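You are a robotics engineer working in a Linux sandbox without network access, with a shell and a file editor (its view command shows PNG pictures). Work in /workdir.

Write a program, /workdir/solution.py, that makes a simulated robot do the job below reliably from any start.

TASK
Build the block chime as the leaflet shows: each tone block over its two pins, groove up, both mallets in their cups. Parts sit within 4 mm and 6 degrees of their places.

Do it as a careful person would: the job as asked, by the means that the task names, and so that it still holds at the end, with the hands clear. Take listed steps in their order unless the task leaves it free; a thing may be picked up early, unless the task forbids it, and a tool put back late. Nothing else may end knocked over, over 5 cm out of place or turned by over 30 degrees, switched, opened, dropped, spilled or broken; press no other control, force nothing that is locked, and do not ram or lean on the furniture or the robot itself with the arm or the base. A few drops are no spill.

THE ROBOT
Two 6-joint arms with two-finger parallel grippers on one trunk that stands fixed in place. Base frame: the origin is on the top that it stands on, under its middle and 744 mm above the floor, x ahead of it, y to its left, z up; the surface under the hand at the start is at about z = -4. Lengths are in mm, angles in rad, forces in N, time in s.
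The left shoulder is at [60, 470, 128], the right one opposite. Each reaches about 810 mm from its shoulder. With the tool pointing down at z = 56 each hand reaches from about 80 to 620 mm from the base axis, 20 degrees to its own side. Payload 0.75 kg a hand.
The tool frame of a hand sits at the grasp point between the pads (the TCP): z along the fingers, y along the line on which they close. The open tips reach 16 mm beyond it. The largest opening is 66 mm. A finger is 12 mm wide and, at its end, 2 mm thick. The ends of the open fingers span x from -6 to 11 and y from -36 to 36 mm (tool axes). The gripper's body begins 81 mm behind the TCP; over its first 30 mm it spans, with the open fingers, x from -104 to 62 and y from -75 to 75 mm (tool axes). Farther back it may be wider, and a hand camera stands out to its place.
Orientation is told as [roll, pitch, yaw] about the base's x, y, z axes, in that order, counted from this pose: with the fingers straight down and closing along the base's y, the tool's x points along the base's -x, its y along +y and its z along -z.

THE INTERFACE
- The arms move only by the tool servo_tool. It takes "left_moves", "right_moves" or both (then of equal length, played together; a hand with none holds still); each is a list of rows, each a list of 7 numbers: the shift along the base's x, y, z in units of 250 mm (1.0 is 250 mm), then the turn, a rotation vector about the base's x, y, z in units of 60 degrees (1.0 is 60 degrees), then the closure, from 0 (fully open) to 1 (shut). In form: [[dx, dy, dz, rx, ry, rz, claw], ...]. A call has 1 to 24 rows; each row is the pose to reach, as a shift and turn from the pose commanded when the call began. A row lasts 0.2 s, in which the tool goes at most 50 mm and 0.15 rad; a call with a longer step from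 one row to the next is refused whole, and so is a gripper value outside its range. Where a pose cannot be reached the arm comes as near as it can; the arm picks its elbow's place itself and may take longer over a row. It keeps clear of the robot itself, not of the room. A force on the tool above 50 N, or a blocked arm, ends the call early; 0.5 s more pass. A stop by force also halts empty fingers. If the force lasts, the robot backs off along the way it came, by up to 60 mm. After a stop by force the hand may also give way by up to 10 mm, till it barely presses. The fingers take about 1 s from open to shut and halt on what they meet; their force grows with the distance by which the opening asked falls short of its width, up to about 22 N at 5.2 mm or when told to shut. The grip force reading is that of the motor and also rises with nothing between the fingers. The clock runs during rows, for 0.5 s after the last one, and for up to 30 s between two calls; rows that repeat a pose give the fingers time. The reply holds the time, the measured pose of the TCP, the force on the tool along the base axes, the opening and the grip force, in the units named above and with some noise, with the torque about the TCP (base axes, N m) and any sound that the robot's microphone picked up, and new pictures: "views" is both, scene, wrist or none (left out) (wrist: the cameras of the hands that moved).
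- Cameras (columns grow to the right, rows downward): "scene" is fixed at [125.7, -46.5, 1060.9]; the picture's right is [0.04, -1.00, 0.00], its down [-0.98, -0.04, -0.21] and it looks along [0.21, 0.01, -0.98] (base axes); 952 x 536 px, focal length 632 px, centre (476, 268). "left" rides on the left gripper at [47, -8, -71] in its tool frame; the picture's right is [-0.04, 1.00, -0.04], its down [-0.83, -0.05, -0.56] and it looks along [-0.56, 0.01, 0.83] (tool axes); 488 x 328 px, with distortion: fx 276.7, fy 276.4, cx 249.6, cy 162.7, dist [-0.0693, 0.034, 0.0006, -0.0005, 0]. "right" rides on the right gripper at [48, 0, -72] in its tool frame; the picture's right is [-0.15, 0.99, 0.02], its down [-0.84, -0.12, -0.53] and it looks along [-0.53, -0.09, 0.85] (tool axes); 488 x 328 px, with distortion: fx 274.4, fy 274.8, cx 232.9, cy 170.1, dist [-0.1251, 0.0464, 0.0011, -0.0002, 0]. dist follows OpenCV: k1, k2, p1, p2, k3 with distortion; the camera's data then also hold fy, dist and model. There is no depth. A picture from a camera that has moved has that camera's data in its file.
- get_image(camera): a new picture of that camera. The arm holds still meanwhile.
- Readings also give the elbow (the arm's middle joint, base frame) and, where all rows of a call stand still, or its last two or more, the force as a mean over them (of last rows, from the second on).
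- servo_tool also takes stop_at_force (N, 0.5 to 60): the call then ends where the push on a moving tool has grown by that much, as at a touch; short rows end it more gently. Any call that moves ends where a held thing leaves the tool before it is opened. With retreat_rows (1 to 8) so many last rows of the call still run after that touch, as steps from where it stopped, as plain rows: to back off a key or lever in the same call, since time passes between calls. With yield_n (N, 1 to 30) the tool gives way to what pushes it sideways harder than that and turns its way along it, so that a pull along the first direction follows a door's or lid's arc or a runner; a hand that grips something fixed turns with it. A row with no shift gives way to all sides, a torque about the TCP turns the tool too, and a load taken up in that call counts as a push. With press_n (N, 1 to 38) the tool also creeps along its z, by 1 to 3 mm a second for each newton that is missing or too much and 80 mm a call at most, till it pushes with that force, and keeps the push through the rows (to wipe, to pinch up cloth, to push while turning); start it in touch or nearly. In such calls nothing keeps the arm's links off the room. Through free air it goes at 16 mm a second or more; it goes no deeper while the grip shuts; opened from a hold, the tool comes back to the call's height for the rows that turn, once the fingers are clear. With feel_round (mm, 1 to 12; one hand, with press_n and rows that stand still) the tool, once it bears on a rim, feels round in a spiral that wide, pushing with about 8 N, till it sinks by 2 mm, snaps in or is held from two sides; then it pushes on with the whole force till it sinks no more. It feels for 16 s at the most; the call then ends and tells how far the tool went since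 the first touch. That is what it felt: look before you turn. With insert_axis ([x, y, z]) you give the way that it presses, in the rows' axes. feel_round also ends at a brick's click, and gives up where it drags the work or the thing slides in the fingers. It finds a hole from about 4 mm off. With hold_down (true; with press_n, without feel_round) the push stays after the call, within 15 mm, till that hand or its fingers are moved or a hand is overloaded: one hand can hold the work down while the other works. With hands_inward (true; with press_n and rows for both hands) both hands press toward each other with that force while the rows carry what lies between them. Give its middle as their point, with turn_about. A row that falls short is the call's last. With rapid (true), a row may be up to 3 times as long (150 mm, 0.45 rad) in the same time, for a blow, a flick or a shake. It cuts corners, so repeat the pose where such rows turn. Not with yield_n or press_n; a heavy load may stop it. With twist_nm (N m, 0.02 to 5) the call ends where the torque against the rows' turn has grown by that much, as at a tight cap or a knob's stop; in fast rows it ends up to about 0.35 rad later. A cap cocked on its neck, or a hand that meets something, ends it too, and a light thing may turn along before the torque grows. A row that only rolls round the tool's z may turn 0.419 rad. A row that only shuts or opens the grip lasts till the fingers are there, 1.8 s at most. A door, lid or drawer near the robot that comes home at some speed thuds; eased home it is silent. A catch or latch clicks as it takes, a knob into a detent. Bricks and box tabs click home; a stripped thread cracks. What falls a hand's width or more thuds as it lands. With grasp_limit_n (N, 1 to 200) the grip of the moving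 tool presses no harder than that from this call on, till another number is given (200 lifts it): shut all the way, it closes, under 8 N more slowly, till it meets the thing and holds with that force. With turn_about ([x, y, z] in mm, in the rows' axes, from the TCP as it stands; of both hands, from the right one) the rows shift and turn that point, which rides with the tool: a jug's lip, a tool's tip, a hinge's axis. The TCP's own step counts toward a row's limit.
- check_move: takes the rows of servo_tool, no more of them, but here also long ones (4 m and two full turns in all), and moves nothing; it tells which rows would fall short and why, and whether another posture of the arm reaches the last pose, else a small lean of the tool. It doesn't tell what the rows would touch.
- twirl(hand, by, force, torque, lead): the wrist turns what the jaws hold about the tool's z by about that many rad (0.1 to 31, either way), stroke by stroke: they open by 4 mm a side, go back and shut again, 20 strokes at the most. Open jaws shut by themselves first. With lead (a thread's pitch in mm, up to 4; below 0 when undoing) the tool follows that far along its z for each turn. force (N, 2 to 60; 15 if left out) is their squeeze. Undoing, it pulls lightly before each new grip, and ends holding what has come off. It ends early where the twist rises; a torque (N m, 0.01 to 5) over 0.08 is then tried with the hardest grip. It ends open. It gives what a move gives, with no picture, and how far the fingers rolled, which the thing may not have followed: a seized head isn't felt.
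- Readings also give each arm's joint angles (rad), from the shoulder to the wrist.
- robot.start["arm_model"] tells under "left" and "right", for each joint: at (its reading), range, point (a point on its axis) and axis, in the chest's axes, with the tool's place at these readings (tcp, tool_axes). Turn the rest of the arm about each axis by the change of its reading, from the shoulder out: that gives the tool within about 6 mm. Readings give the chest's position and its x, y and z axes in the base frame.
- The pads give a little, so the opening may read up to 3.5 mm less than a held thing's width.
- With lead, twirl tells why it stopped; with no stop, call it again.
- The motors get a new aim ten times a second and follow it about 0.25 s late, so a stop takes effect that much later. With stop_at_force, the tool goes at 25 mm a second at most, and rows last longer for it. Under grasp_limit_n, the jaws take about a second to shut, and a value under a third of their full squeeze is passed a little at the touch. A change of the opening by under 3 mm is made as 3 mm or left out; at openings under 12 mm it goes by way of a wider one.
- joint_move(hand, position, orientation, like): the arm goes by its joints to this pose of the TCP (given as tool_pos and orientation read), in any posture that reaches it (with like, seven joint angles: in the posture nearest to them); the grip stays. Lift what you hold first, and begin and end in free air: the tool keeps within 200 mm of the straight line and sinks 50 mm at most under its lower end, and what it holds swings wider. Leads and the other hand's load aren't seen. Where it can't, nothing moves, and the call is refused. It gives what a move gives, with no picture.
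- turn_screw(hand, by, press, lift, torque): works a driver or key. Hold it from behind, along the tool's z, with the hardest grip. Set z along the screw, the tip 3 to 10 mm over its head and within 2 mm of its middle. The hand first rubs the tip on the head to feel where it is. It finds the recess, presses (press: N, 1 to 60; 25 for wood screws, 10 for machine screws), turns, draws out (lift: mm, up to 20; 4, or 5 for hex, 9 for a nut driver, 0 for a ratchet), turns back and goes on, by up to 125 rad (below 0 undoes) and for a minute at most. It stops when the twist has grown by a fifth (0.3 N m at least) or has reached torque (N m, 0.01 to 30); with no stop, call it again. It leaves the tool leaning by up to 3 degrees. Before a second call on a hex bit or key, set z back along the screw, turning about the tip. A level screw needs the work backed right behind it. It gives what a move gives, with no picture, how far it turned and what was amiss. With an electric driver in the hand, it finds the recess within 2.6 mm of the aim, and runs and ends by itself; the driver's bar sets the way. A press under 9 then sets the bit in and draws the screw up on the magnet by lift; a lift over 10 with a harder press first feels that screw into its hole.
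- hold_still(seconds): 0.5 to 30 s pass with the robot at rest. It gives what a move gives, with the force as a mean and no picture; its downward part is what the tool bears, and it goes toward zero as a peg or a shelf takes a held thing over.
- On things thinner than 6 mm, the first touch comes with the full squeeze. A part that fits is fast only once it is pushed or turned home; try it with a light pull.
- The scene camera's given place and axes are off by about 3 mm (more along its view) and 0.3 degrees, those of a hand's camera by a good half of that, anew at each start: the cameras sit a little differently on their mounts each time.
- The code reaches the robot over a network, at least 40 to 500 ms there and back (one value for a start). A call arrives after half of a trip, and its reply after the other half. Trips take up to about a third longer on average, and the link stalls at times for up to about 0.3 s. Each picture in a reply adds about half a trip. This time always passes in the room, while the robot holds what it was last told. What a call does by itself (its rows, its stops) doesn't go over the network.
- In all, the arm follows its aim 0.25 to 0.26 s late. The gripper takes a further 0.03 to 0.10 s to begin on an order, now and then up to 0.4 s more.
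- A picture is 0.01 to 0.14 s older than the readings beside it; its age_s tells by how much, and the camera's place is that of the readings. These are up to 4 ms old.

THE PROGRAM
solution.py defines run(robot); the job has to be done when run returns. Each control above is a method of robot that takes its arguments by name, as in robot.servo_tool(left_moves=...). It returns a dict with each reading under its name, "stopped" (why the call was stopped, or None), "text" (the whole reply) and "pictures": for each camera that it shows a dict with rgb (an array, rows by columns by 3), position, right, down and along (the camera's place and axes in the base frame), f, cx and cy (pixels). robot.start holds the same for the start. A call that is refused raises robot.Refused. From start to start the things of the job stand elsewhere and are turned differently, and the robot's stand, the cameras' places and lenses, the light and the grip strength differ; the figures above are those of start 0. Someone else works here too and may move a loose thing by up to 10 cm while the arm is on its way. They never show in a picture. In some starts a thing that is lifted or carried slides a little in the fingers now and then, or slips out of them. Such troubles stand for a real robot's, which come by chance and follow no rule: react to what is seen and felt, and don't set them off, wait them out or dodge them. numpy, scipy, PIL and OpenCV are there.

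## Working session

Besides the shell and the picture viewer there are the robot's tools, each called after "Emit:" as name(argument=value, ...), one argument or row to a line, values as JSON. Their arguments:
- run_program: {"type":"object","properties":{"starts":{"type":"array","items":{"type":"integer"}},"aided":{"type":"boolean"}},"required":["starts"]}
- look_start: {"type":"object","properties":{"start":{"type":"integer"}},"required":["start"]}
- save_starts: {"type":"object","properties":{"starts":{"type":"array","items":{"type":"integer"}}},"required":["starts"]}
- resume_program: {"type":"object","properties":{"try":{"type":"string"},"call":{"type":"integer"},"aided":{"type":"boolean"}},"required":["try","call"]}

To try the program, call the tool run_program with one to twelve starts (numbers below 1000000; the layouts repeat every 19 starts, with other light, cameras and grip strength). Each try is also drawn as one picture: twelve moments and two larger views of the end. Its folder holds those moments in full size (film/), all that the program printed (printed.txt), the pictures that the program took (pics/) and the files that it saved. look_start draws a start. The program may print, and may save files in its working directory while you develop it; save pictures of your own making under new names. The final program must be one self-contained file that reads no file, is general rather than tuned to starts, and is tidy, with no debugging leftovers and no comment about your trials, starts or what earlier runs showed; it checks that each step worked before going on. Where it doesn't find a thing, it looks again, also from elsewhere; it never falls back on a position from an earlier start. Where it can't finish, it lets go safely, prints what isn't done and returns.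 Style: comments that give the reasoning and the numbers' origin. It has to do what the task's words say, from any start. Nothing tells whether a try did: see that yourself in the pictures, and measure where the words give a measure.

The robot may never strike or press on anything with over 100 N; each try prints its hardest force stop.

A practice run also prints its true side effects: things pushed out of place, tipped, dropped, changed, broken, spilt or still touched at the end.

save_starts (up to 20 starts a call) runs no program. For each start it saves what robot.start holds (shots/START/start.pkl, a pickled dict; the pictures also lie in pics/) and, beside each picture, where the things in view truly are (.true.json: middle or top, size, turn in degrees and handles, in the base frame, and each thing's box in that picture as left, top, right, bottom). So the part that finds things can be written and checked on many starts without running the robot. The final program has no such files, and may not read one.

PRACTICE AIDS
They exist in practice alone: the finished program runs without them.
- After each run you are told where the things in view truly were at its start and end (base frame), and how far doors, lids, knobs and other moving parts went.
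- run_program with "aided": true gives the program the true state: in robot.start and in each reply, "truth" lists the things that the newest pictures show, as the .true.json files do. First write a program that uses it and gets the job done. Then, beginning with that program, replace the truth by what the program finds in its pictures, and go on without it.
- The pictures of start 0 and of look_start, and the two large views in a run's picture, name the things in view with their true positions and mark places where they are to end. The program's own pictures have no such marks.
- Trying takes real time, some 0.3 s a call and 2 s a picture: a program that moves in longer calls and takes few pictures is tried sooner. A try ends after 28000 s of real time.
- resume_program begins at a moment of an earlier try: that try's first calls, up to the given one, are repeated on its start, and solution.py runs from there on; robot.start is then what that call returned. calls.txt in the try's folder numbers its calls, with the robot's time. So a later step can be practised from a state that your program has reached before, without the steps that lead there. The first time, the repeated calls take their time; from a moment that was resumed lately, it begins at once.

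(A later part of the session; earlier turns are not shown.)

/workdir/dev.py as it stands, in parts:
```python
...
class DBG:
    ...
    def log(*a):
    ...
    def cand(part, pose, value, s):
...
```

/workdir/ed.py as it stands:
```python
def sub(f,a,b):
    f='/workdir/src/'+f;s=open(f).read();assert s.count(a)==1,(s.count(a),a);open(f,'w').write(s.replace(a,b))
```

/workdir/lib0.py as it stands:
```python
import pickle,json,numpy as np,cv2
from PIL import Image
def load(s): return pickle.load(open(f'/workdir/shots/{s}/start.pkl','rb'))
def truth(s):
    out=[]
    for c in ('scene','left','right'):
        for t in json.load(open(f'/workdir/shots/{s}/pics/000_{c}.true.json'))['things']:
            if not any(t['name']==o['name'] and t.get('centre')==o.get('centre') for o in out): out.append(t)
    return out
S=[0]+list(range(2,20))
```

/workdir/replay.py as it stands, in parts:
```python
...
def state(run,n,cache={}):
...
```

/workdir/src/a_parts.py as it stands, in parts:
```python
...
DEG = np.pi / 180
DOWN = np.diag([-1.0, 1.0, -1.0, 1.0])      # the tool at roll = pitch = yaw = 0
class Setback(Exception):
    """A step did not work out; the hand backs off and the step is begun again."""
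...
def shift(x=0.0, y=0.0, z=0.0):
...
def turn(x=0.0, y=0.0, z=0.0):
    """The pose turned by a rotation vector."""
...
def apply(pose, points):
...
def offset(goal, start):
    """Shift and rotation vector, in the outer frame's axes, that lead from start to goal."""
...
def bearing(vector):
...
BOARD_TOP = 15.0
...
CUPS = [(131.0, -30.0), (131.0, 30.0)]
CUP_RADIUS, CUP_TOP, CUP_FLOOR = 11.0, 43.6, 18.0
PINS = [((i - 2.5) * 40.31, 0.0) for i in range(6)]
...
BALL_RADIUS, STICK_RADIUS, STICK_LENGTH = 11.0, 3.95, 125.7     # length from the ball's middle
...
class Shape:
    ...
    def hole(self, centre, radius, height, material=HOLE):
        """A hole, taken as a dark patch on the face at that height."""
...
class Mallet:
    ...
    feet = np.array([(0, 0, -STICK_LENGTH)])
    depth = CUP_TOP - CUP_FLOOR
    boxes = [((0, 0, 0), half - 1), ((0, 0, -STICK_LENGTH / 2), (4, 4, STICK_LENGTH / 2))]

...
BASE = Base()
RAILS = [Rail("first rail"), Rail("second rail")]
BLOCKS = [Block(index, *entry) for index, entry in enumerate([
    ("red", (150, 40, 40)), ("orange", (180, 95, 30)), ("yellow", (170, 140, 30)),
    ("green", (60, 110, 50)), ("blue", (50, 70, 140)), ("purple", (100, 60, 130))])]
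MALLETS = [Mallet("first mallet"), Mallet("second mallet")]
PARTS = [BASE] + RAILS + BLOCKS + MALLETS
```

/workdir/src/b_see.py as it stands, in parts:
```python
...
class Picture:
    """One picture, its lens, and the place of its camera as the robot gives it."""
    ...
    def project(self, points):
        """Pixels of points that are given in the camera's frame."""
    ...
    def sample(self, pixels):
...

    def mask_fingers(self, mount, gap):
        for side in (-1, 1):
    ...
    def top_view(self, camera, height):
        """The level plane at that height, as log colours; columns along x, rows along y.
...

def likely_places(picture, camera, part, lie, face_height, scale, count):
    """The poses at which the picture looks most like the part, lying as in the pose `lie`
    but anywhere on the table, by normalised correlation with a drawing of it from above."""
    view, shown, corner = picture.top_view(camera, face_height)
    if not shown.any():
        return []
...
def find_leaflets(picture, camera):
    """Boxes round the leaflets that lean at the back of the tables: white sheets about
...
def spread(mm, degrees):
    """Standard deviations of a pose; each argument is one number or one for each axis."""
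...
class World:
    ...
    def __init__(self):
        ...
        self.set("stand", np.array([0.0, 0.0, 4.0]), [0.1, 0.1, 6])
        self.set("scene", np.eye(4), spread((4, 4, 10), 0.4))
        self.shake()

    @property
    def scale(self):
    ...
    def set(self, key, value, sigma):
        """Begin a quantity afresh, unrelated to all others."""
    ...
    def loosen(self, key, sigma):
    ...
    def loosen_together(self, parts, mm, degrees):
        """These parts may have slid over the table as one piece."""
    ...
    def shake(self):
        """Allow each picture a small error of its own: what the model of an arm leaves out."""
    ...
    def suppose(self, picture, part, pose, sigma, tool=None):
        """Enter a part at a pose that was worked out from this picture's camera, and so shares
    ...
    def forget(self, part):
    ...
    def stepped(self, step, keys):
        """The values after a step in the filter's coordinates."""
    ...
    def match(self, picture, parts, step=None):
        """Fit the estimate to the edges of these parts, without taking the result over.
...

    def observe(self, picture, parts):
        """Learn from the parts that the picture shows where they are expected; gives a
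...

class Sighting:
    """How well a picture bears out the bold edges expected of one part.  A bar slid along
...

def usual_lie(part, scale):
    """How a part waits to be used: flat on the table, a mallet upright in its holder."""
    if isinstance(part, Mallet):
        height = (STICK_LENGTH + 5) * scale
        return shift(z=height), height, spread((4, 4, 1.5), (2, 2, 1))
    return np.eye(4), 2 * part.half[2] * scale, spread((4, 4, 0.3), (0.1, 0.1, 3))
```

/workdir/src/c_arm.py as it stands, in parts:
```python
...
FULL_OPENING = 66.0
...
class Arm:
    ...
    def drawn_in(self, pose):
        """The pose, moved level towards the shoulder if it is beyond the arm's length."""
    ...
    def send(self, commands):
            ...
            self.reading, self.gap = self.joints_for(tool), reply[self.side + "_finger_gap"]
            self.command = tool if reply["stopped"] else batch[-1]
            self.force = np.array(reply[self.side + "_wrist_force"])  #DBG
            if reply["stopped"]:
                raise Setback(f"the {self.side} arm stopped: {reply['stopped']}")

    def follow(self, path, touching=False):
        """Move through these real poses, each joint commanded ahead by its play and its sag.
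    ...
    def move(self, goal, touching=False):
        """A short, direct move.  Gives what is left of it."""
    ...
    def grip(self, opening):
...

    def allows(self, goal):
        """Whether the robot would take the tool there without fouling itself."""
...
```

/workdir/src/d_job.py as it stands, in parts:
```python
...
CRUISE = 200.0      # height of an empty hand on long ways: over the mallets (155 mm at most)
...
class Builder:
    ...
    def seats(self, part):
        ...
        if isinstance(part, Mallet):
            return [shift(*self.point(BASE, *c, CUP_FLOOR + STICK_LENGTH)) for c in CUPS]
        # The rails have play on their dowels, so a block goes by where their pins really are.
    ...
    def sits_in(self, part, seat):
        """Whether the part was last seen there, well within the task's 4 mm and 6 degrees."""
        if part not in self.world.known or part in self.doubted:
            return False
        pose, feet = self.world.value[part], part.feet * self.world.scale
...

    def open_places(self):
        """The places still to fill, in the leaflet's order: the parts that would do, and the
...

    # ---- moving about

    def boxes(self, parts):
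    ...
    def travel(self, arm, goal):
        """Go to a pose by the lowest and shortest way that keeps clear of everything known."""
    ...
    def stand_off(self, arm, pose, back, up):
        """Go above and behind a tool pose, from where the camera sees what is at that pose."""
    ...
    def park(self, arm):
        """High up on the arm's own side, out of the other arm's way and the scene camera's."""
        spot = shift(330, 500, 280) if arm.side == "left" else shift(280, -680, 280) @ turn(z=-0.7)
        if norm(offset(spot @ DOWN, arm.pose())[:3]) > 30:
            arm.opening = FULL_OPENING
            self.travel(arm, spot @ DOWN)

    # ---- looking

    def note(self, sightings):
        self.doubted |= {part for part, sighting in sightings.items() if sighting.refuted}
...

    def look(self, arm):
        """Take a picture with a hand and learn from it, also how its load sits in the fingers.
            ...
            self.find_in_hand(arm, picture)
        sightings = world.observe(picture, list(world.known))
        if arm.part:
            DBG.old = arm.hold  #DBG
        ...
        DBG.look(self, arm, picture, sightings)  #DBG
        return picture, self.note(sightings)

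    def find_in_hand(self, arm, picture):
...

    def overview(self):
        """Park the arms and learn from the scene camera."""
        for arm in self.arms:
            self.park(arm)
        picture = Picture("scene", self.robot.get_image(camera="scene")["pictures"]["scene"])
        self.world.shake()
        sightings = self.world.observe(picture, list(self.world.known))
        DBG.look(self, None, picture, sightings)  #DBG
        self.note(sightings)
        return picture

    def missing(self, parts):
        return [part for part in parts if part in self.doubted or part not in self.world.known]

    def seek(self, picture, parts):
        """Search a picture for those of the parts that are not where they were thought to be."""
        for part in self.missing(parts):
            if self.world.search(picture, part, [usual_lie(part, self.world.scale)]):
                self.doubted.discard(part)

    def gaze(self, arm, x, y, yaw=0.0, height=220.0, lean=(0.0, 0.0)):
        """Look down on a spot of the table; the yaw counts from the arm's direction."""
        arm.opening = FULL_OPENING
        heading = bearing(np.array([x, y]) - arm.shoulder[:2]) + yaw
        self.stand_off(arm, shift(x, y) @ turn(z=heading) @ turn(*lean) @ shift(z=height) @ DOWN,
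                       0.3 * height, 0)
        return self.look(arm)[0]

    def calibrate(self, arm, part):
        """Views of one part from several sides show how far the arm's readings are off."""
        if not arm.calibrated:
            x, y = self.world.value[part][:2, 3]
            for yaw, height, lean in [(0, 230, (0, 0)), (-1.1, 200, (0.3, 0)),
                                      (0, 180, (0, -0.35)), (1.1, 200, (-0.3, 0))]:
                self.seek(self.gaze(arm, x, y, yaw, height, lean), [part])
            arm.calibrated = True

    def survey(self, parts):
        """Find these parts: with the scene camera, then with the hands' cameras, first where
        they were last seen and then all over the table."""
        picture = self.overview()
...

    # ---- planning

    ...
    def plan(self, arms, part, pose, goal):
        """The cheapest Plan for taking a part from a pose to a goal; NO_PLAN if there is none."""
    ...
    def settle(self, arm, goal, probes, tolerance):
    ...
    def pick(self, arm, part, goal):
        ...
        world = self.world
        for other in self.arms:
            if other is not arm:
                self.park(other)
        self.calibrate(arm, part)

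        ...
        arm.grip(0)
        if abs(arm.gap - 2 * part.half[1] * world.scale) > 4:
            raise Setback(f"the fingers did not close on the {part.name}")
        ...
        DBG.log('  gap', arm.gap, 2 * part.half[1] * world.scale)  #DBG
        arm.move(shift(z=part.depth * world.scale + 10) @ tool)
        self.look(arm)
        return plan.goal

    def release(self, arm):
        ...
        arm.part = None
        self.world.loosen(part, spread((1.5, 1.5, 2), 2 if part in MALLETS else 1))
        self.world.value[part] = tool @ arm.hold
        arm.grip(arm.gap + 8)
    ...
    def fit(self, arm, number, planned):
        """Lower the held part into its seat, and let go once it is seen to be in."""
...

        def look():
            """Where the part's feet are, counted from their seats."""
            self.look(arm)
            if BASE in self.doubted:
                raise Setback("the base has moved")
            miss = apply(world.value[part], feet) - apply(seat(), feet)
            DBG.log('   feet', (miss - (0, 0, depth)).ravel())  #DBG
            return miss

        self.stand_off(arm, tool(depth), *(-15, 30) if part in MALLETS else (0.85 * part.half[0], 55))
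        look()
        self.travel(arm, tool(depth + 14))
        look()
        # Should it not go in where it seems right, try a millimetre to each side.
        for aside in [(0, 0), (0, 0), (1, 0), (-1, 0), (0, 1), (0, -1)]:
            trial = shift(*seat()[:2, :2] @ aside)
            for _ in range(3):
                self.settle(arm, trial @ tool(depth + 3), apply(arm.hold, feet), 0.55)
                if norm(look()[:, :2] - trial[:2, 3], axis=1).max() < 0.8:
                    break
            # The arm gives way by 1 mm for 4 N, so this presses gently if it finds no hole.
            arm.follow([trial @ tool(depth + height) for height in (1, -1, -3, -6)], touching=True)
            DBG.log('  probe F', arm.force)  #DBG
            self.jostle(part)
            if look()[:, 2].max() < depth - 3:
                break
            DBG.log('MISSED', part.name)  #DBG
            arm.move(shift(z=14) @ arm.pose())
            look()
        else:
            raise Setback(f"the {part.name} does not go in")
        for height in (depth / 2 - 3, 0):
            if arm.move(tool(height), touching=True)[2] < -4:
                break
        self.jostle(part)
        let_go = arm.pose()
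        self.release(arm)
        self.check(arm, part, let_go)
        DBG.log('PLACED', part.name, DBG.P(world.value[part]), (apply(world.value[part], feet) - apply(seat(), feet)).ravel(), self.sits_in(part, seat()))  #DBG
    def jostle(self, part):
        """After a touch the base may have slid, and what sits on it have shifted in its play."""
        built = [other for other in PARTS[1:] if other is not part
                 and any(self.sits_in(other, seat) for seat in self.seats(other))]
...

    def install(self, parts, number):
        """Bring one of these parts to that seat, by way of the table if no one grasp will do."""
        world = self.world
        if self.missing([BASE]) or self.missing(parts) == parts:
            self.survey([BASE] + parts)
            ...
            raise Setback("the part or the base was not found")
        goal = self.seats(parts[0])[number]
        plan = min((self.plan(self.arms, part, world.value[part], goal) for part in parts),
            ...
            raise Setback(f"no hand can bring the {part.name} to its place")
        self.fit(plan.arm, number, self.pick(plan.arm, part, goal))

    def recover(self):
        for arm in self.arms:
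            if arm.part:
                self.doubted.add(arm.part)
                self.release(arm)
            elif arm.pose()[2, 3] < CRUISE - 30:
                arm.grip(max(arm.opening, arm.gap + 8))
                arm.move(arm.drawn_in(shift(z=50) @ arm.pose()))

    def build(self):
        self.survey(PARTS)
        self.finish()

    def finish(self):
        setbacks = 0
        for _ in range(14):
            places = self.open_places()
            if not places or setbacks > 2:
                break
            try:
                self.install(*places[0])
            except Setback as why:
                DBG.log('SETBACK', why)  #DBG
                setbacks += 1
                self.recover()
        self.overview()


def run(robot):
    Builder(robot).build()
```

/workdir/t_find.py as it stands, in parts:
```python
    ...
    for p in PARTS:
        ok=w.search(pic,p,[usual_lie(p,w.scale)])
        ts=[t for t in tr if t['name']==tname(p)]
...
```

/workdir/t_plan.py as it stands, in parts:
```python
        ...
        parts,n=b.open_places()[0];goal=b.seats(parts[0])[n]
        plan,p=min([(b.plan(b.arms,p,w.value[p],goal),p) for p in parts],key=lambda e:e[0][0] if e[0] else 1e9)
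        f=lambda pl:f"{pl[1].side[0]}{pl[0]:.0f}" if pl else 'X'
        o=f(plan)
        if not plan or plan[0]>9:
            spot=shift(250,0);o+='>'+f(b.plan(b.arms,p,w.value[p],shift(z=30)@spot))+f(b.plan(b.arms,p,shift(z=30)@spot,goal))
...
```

View /workdir/v/m1.png

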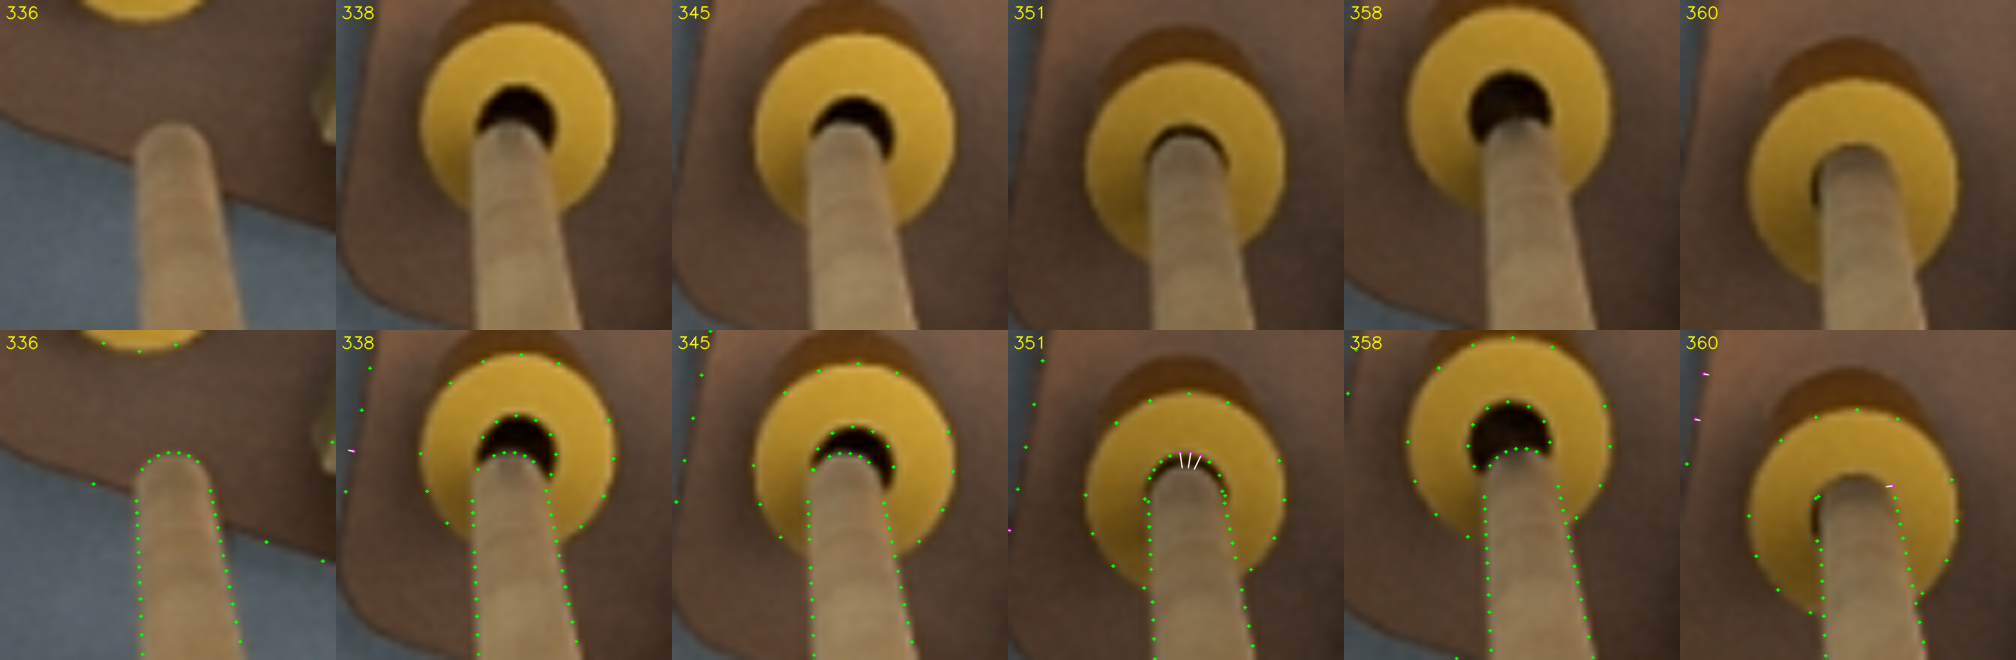

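```bash
cd /workdir && export OMP_NUM_THREADS=1 && cp -r src old/src_010 && cat >> ed.py <<'E'
def between(f,a,b,new):
    "replace from the start of a up to (not including) b"
    f='/workdir/src/'+f;s=open(f).read();assert s.count(a)==1,(s.count(a),a);i=s.index(a);j=s.index(b,i+1) if b else len(s);open(f,'w').write(s[:i]+new+s[j:])
E
cat > t1.py <<'E'
from ed import sub,between
sub('a_parts.py',"CUP_RADIUS, CUP_TOP, CUP_FLOOR = 11.0, 43.6, 18.0","CUP_RADIUS, CUP_TOP = 11.0, 43.6")
sub('a_parts.py',"depth = CUP_TOP - CUP_FLOOR","depth = CUP_TOP - BOARD_TOP")
sub('d_job.py',"CUP_FLOOR + STICK_LENGTH","BOARD_TOP + STICK_LENGTH")

sub('b_see.py',"def likely_places(picture, camera, part, lie, face_height, scale, count):","def likely_places(picture, camera, part, lie, scale, count=5):")
sub('b_see.py',"""    view, shown, corner = picture.top_view(camera, face_height)
    if not shown.any():""","""    middle, half = np.multiply(part.boxes[0], scale)
    face_height = apply(lie, middle)[2] + (0 if part in MALLETS else abs(lie[2, :3]) @ half)
    view, shown, corner = picture.top_view(camera, face_height)
    if not shown.any():""")
between('b_see.py',"    def observe(self, picture, parts):","class Sighting:",'''    def observe(self, picture, chime):
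        """Learn from the parts that the picture shows where they are expected; gives a
        Sighting for each.  `chime` lists the base and the parts that sit on it."""
        def hits(fit):
            return sum(sighting.hits for sighting in fit[2].values())

        parts = list(self.known)
        if not parts:
            return {}
        result = self.match(picture, parts)
        if picture.camera != "scene":
            # A wrist not yet measured may point further off than edges are sought.
            rows = self.rows[picture.camera, "joints"][3:5]
            if self.cov[rows, rows].max() > (1.5 * DEG) ** 2:
                for guess in itertools.product((-4 * DEG, 4 * DEG), repeat=2):
                    step = np.zeros(len(self.cov))
                    step[rows] = guess
                    result = max(result, self.match(picture, parts, step), key=hits)
        if any(result[2][part].count >= 15 and result[2][part].worst < 0.6 for part in chime):
            firm = self.cov.copy()
            self.loosen_together(chime, 4, 1.5)     # it may have been pushed a little
            pushed = self.match(picture, parts)
            if hits(pushed) > 1.05 * hits(result) + 8:
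                DBG.log('   pushed', hits(result), hits(pushed), pushed[0][self.rows[BASE]] / spread(1, 1))  #DBG
                result = pushed
            else:
                self.cov = firm
        step, cov, sightings = result
        fitting = [part for part in parts if sightings[part].fits]
        if any(sighting.confirmed for sighting in sightings.values()):
            if any(sighting.count and not sighting.fits for sighting in sightings.values()):
                step, cov, again = self.match(picture, fitting, step)
                sightings.update(again)
            self.value, self.cov = self.stepped(step, self.rows), cov
        return sightings

    def search(self, picture, part, guesses, along=()):
        """Take over the guess at a part's pose that the picture bears out best, if any.  Each
        guess is a pose and its uncertainty; the parts `along` would have moved with it."""
        before, best, best_share = (self.value, self.cov, self.known), None, 0.6
        taken = [self.value[other][:3, 3] for other in self.known
                 if type(other) is type(part) and other is not part and other not in along]
        for pose, sigma in guesses:
            self.value, self.cov, self.known = (state.copy() for state in before)
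            if along:
                motion = pose @ inv(self.value[part])
                self.value.update({other: motion @ self.value[other] for other in (part, *along)})
                self.loosen_together([part, *along], sigma[0], sigma[5] / DEG)
            else:
                self.suppose(picture, part, pose, sigma)
            step, cov, sightings = self.match(picture, [part, *along])
            value, sighting = self.stepped(step, self.rows), sightings[part]
            DBG.cand(part, pose, value, sighting)  #DBG
            place = value[part][:3, 3]
            if part in MALLETS:         # round things abound, so the ball must also be red
                telling = picture.red_at(apply(inv(self.camera(picture, value)), place))
            else:                       # both ends must be in sight
                telling = len(sighting.shares) == 2
            share = min(sighting.worst, sightings.get(BASE, sighting).worst)
            if (telling and sighting.confirmed and share > best_share
                    and all(norm(place - other) > 15 for other in taken)):
                best, best_share = (value, cov, self.known), share
                if share > 0.8:
                    break
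        self.value, self.cov, self.known = best or before
        return best is not None


''')
sub('b_see.py',"""        self.set("scene", np.eye(4), spread((4, 4, 10), 0.4))
""","""        self.set("scene", np.eye(4), spread((4, 4, 10), 0.4))
        for part in PARTS:
            self.set(part, np.eye(4), np.ones(6))
""")
sub('b_see.py',"""    def mask_fingers(self""","""    def red_at(self, point):
        patch = point + np.array([[(x, y, 0) for x in (-5, 0, 5)] for y in (-5, 0, 5)])
        red, green, blue = np.median(self.sample(self.project(patch)), axis=(0, 1))
        return red > 1.7 * green and red > 1.4 * blue

    def mask_fingers(self""")
between('b_see.py',"def usual_lie(part, scale):",None,'''def usual_lie(part, scale):
    """How a part waits to be used, and how sure that is: flat on the table, or a mallet
    upright in its holder, whose floor is 5 mm thick."""
    if isinstance(part, Mallet):
        return shift(z=(STICK_LENGTH + 5) * scale), spread((4, 4, 1.5), (2, 2, 1))
    return np.eye(4), spread((4, 4, 0.3), (0.1, 0.1, 3))


''')

sub('d_job.py',"if part not in self.world.known or part in self.doubted:\n            return False","if part not in self.world.known:\n            return False")
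between('d_job.py',"    def open_places(self):","    # ---- moving about",'''    def chime(self):
        """The base and the parts that sit in their places on it."""
        if BASE not in self.world.known:
            return []
        return [BASE] + [part for part in PARTS[1:]
                         if any(self.sits_in(part, seat) for seat in self.seats(part))]

    def open_places(self):
        """The places still to fill, in the leaflet's order: the parts that would do, and the
        number of the seat.  Of two like seats the far one comes first, to work back from it."""
        places, chime = [], self.chime()
        for group in [RAILS] + [[block] for block in BLOCKS] + [MALLETS]:
            seats = self.seats(group[0])
            for i in np.argsort([-norm(seat[:3, 3] - self.arms[0].shoulder) for seat in seats]):
                if not any(self.sits_in(part, seats[i]) for part in group):
                    places.append(([part for part in group if part not in chime], i))
        return places

''')
sub('d_job.py',"""        if norm(offset(spot @ DOWN, arm.pose())[:3]) > 30:
            arm.opening = FULL_OPENING
""","""        if norm(offset(spot @ DOWN, arm.pose())[:3]) > 30:
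            arm.spread_fingers()
""")
sub('c_arm.py',"""    def allows(self, goal):""","""    def spread_fingers(self):
        \"\"\"Let an empty hand open wide during its next move, for its camera's sake.\"\"\"
        if not self.part:
            self.opening = FULL_OPENING

    def grips(self, part):
        \"\"\"The pads give, so the gap reads up to 3.5 mm less than the width.\"\"\"
        return -5 < self.gap - 2 * part.half[1] * self.world.scale < 3

    def allows(self, goal):""")
sub('c_arm.py',"""            self.command = tool if reply["stopped"] else batch[-1]
""","""            self.command = batch[-1]
""")
sub('c_arm.py',"""            if reply["stopped"]:
""","""            if reply["stopped"]:
                self.command, self.heading = tool, np.zeros(6)
""")
between('d_job.py',"    def note(self, sightings):","    def look(self, arm):","")
sub('d_job.py',"""        sightings = world.observe(picture, list(world.known))
""","""        chime = [part for part in self.chime() if part is not arm.part]
        sightings = world.observe(picture, chime)
""")
sub('d_job.py',"""        return picture, self.note(sightings)
""","""        seen = {part for part, sighting in sightings.items() if sighting.confirmed}
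        self.doubted |= {part for part, sighting in sightings.items() if sighting.refuted}
        self.doubted -= seen
        if BLOCKS[0] in chime:      # the rails are in shadow then, but the blocks vouch for them
            self.doubted -= set(RAILS)
        return picture, seen
""")
between('d_job.py',"    def overview(self):","    # ---- planning",'''    def overview(self):
        """Park the arms and learn from the scene camera."""
        for arm in self.arms:
            self.park(arm)
        picture = Picture("scene", self.robot.get_image(camera="scene")["pictures"]["scene"])
        self.world.shake()
        DBG.look(self, None, picture,  #DBG
        self.world.observe(picture, self.chime())
        )  #DBG
        return picture

    def missing(self, parts):
        return [part for part in parts if part in self.doubted or part not in self.world.known]

    def guesses(self, picture, part):
        """Where the picture may show a part: near its last place, or wherever it looks like it."""
        world = self.world
        if part in world.known and picture.camera != "scene":
            yield world.value[part], spread((6, 6, 3), 2)
        lie, sigma = usual_lie(part, world.scale)
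        for pose in likely_places(picture, world.camera(picture), part, lie, world.scale):
            yield pose, sigma

    def seek(self, picture, parts):
        """Search a picture for those of the parts that are not where they were thought to be."""
        world, chime = self.world, self.chime()
        if BASE in self.missing(parts) and len(chime) > 1:
            # The board is partly covered, so go by the bar that was put on last.
            top = [part for part in chime if part not in MALLETS][-1]
            places = likely_places(picture, world.camera(picture), top,
                                   shift(z=world.value[top][2, 3]), world.scale)
            guesses = [(pose @ turn(z=way), spread(4, 3))
                       for pose in [world.value[top]] + places for way in (0, np.pi)]
            if world.search(picture, top, guesses, [part for part in chime if part is not top]):
                self.doubted -= set(chime)
        for part in self.missing(parts):
            if world.search(picture, part, self.guesses(picture, part)):
                self.doubted.discard(part)

    def gaze(self, arm, x, y, yaw=0.0, height=220.0, lean=(0.0, 0.0)):
        """Look down on a spot of the table; the yaw counts from the arm's direction."""
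        self.make_way_for(arm)
        arm.spread_fingers()
        heading = bearing(np.array([x, y]) - arm.shoulder[:2]) + yaw
        self.stand_off(arm, shift(x, y) @ turn(z=heading) @ turn(*lean) @ shift(z=height) @ DOWN,
                       0.3 * height, 0)
        return self.look(arm)[0]

    def calibrate(self, arm, part):
        """Views of one part from several sides show how far the arm's readings are off."""
        if not arm.calibrated:
            for yaw, height, lean in [(0, 230, (0, 0)), (-1.1, 200, (0.3, 0)),
                                      (0, 180, (0, -0.35)), (1.1, 200, (-0.3, 0))]:
                self.seek(self.gaze(arm, *self.world.value[part][:2, 3], yaw, height, lean), [part])
            arm.calibrated = True

    def survey(self, parts):
        """Find those of the parts that are missing: where they were last seen, with the scene
        camera, wherever that shows something like them, and at last all over the table."""
        world = self.world

        def search_round(x, y):
            arms = [arm for arm in self.arms[::1 if y < 0 else -1] if not arm.part]
            if norm((x, y) - arms[0].shoulder[:2]) > 120:
                self.seek(self.gaze(arms[0], x, y), parts)

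        for part in parts:
            if part in self.doubted:
                search_round(*world.value[part][:2, 3])
        if not self.missing(parts):
            return
        picture = self.overview()
        camera = world.camera(picture)
        self.leaflets = self.leaflets or find_leaflets(picture, camera)
        self.seek(picture, parts)
        for part in self.missing(parts):
            lie = usual_lie(part, world.scale)[0]
            for pose in likely_places(picture, camera, part, lie, world.scale, 3):
                if self.missing([part]):
                    search_round(*pose[:2, 3])
        for y, x in itertools.product((-130, -300, -470, 40, 210), (330, 500, 160)):
            if self.missing(parts):
                search_round(x, y)

''')
sub('d_job.py',"""    # ---- looking
""","""    def make_way_for(self, arm):
        self.park(self.arms[1 - self.arms.index(arm)])

    # ---- looking
""")
sub('d_job.py',"""        for other in self.arms:
            if other is not arm:
                self.park(other)
        self.calibrate(arm, part)""","""        self.make_way_for(arm)
        self.calibrate(arm, part)""")
sub('d_job.py',"""            arm.opening = FULL_OPENING
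            self.stand_off(arm, world.value[part] @ grasp""","""            arm.spread_fingers()
            self.stand_off(arm, world.value[part] @ grasp""")
sub('d_job.py',"if abs(arm.gap - 2 * part.half[1] * world.scale) > 4:","if not arm.grips(part):")
sub('d_job.py',"""        arm.move(shift(z=part.depth * world.scale + 10) @ tool)
        self.look(arm)
""","""        arm.move(shift(z=part.depth * world.scale + 10) @ tool)
        if part not in MALLETS:     # a stick's end cannot be told from its dark holder
            self.look(arm)
""")
sub('d_job.py',"""        self.world.loosen(part, spread((1.5, 1.5, 2), 2 if part in MALLETS else 1))
""","""        sideways = 6 if part in MALLETS else 1.5        # a mallet comes to lean in its cup
        self.world.loosen(part, spread((sideways, sideways, 2), 1))
""")
sub('d_job.py',"""        arm.opening = FULL_OPENING
        self.doubted.add(part)
        for back""","""        arm.spread_fingers()
        self.doubted.add(part)
        for back""")
between('d_job.py',"        def look():","        for height in (depth / 2 - 3, 0):",'''        def look():
            """Where the part's feet are, counted from their seats."""
            self.look(arm)
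            if BASE in self.doubted:
                raise Setback("the base has moved")
            miss = apply(world.value[part], feet) - apply(seat(), feet)
            DBG.log('   feet', (miss - (0, 0, depth)).ravel())  #DBG
            return miss

        self.make_way_for(arm)
        back, up = (-15, 30) if part in MALLETS else (0.85 * part.half[0], 55)
        self.stand_off(arm, tool(depth), back, up)
        look()
        self.travel(arm, tool(depth + 14))
        look()
        # Should it not go in where it seems right, try a millimetre to each side.
        for aside in [(0, 0), (0, 0), (1, 0), (-1, 0), (0, 1), (0, -1)]:
            trial = shift(*seat()[:2, :2] @ aside)
            for _ in range(3):
                settled = self.settle(arm, trial @ tool(depth + 3), apply(arm.hold, feet),
                                      0.8 if part in MALLETS else 0.55)
                # So close to the cup, a stick's end would be mistaken for the bore's rim.
                if (settled if part in MALLETS
                        else norm(look()[:, :2] - trial[:2, 3], axis=1).max() < 0.8):
                    break
            # The arm gives way by 1 mm for 4 N, so this presses gently if it finds no hole.
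            arm.follow([trial @ tool(depth + height) for height in (1, -1, -3, -6)], touching=True)
            DBG.log('  probe F', arm.force)  #DBG
            self.jostle(part)
            miss = look()
            if miss[:, 2].max() < depth - 3 and abs(miss[:, :2]).max() < 6:
                break
            DBG.log('MISSED', part.name)  #DBG
            arm.move(shift(z=14 + depth - miss[:, 2].min()) @ arm.pose())
            look()
        else:
            raise Setback(f"the {part.name} does not go in")
''')
between('d_job.py',"        built = [other for other in PARTS[1:]","    def install(",'''        chime = [other for other in self.chime() if other is not part]
        self.world.loosen_together(chime, 0.7, 0.2)
        for other in chime[1:]:
            self.world.loosen(other, spread((0.3, 0.3, 0.05), (0.1, 0.02, 0.15)))

''')
between('d_job.py',"        if self.missing([BASE]) or self.missing(parts) == parts:","        goal = self.seats(parts[0])[number]","")
between('d_job.py',"    def recover(self):",None,'''    def recover(self):
        for arm in self.arms:
            if arm.part and not arm.grips(arm.part):
                self.world.value[arm.part] = arm.pose() @ arm.hold
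                self.world.forget(arm.part)
                self.doubted.add(arm.part)
                arm.part = None
            if not arm.part:
                arm.grip(max(arm.opening, arm.gap + 8))
            if arm.pose()[2, 3] < CRUISE:
                arm.move(arm.drawn_in(shift(z=50) @ arm.pose()))

    def advance(self):
        """Do the next thing that is to be done; False if there is none."""
        held = [arm.part for arm in self.arms]
        self.survey([part for part in PARTS if part not in held])
        if self.missing([BASE]):
            raise Setback("the base was not found")
        self.calibrate(self.arms[0], BASE)
        if not self.open_places():
            return False
        parts, number = self.open_places()[0]
        for arm in self.arms:
            if arm.part:
                self.fit(arm, number, self.planned)
                return True
        for part in self.missing(parts + self.chime()):
            raise Setback(f"the {part.name} was not found")
        self.install(parts, number)
        return True

    def finish(self):
        setbacks = 0
        for _ in range(16):
            try:
                if setbacks > 2 or not self.advance():
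                    break
            except Setback as why:
                DBG.log('SETBACK', why)  #DBG
                setbacks += 1 + 2 * ('not found' in str(why))
                self.recover()
        self.overview()


def run(robot):
    Builder(robot).finish()
''')
sub('d_job.py',"        self.fit(plan.arm, number, self.pick(plan.arm, part, goal))","        self.planned = self.pick(plan.arm, part, goal)\n        self.fit(plan.arm, number, self.planned)")
E
python t1.py && python build.py dev && sed -i 's/ok=w.search(pic,p,\[usual_lie(p,w.scale)\])/lie,sg=usual_lie(p,w.scale);ok=w.search(pic,p,[(x,sg) for x in likely_places(pic,w.camera(pic),p,lie,w.scale)])/' t_find.py && sed -i 's/key=lambda e:e\[0\]\[0\] if e\[0\] else 1e9/key=lambda e:e[0][0]/; s/if pl else/if pl.arm else/; s/if not plan or plan\[0\]>9/if plan[0]>9/' t_plan.py && (python t_find.py 0 2 3 4 5 6 7 8 9 10 11 12 13 14 15 16 17 18 | cut -d'[' -f1 > o1.txt & python t_plan.py 0 3 4 6 9 10 12 13 15 18 > o2.txt; wait; cat o1.txt o2.txt)
```

```text
0 -bas 9 8 8 7 7 -gre 7 6 -mal -mal s 1.038/1.039 12+2s 
2 3 3 4 2 2 2 3 1 3 4 3 s 0.935/0.946 13+2s 
3 7 5 5 -red -ora -yel 8 -blu 4 7 6 s 1.029/1.046 13+2s 
4 -bas 1 0 -red 1 3 -gre -blu -pur 2 -mal s 0.978/0.986 12+2s 
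5 3 3 3 3 4 -yel 3 2 3 2 2 s 1.074/1.079 12+2s 
6 8 8 9 -red -ora 10 8 -blu -pur 9 10 s 0.925/0.929 13+2s 
7 -bas 1 2 2 3 3 -gre 4 2 3 -mal s 1.005/1.002 12+2s 
8 -bas 7 7 -red 7 -yel -gre -blu -pur 9 8 s 0.941/0.942 12+2s 
9 -bas 10 -rai 7 8 6 -gre 5 8 7 7 s 1.068/1.076 12+2s 
10 -bas 7 -rai 9 7 -yel 5 -blu 7 5 -mal s 1.071/1.073 12+2s 
11 1 2 2 2 3 2 3 -blu 4 0 2 s 1.068/1.066 11+2s 
12 WRONG(base,37) WRONG(first rail,33) -rai WRONG(red block,33) -ora WRONG(yellow block,30) -gre WRONG(blue block,34) WRONG(purple block,39) WRONG(first mallet,30) WRONG(second mallet,31) s 1.003/1.019 11+2s 
13 -bas 5 4 -red -ora 5 2 5 -pur 4 -mal s 1.066/1.069 12+2s 
14 5 4 4 -red -ora -yel -gre 4 -pur 4 3 s 1.037/1.042 12+2s 
15 3 4 4 -red -ora -yel 6 3 -pur 4 -mal s 0.954/0.962 12+2s 
16 -bas 4 4 4 -ora 2 4 2 -pur 2 1 s 1.005/1.002 12+2s 
17 -bas 5 5 4 -ora -yel -gre -blu 5 8 -mal s 0.955/0.966 12+2s 
18 -bas -rai -rai 6 -ora 4 -gre 3 4 5 -mal s 1.024/1.029 12+2s Traceback (most recent call last):
  File "/workdir/t_plan.py", line 25, in <module>
    b=setup(s);w=b.world;out=[];t0=time.time()
  File "/workdir/t_plan.py", line 17, in setup
    t=ts[0];tr.remove(t);lie,h,sg=usual_lie(p,sc);w.set(p,shift(*t['centre'][:2])@turn(z=t['yaw']*DEG)@lie,sg);w.known.append(p)
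                         ^^^^^^^^
ValueError: not enough values to unpack (expected 3, got 2)
```

```bash
cd /workdir && export OMP_NUM_THREADS=1 && sed -i 's/lie,h,sg=usual_lie/lie,sg=usual_lie/' t_plan.py && (timeout 500 python t_plan.py 0 3 4 6 9 > o1.txt & timeout 500 python t_plan.py 10 12 13 15 18 > o2.txt; wait; cat o1.txt o2.txt)
```

```text
 0 0 r2       r0       r3       r8       r0       r15>l0r0 r0       X>l0r0   r0       r0       1s
 0 1 r0       r0       r0       r8       r0       r15>l0r0 r0       l11>l0r2 r5       r4       2s
 3 0 r0       r0       r2       l3       r0       r14>l10r0 r0       r3       r0       r0       1s
 3 1 r0       r0       r0       r25>l1r0 r0       r12>l7r0 r0       l2       r4       r2       2s
 4 0 r0       r0       r2       r0       r0       r12>l0r0 r0       X>l0r0   r0       r0       1s
 4 1 r0       r0       r0       r0       r0       r12>l0r0 r0       l7       r4       r2       1s
 6 0 r0       r0       r10>r9r1 r14>l1r0 r0       r1       r0       X>l8r0   r0       r0       1s
 6 1 r0       r0       r9>r9r0  r14>l1r0 r0       r1       r0       l16>l8r0 r4       r1       2s
 9 0 r0       r0       r0       X>l0r0   r0       r22>l0r0 r0       l3       r4       r2       2s
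 9 1 r0       r0       r2       l2       r0       X>l2r1   r0       X>l3r1   r0       r0       1s
10 0 r0       r0       r2       r1       r0       r0       r0       X>l0r0   r0       r0       1s
10 1 r0       r0       r0       r1       r0       r0       r0       l10>l0r0 r4       r2       1s
12 0 r0       r0       r6       l12>l0r0 r0       r2       r1       r3       r0       r0       1s
12 1 r0       r0       r0       X>l0r0   r0       r2       r1       r3       r4       r2       1s
13 0 r0       r0       r1       l12>l0r0 r0       r13>l0r0 r0       X>l0r0   r0       r0       1s
13 1 r0       r0       r0       X>l0r0   r0       r10>l0r0 r0       l7       r4       r2       2s
15 0 r0       r0       r0       r16>l8r0 r1       r0       r0       r5       r0       r0       1s
15 1 r0       r0       r0       r16>l8r0 r1       r0       r0       r5       r1       r0       1s
18 0 r0       r0       r1       X>l0r0   r0       r8       r13>r12r0 X>l0r0   r0       r0       2s
18 1 r0       r0       r0       X>l0r0   r0       r8       r13>r12r0 l13>l0r0 r3       r1       2s
```

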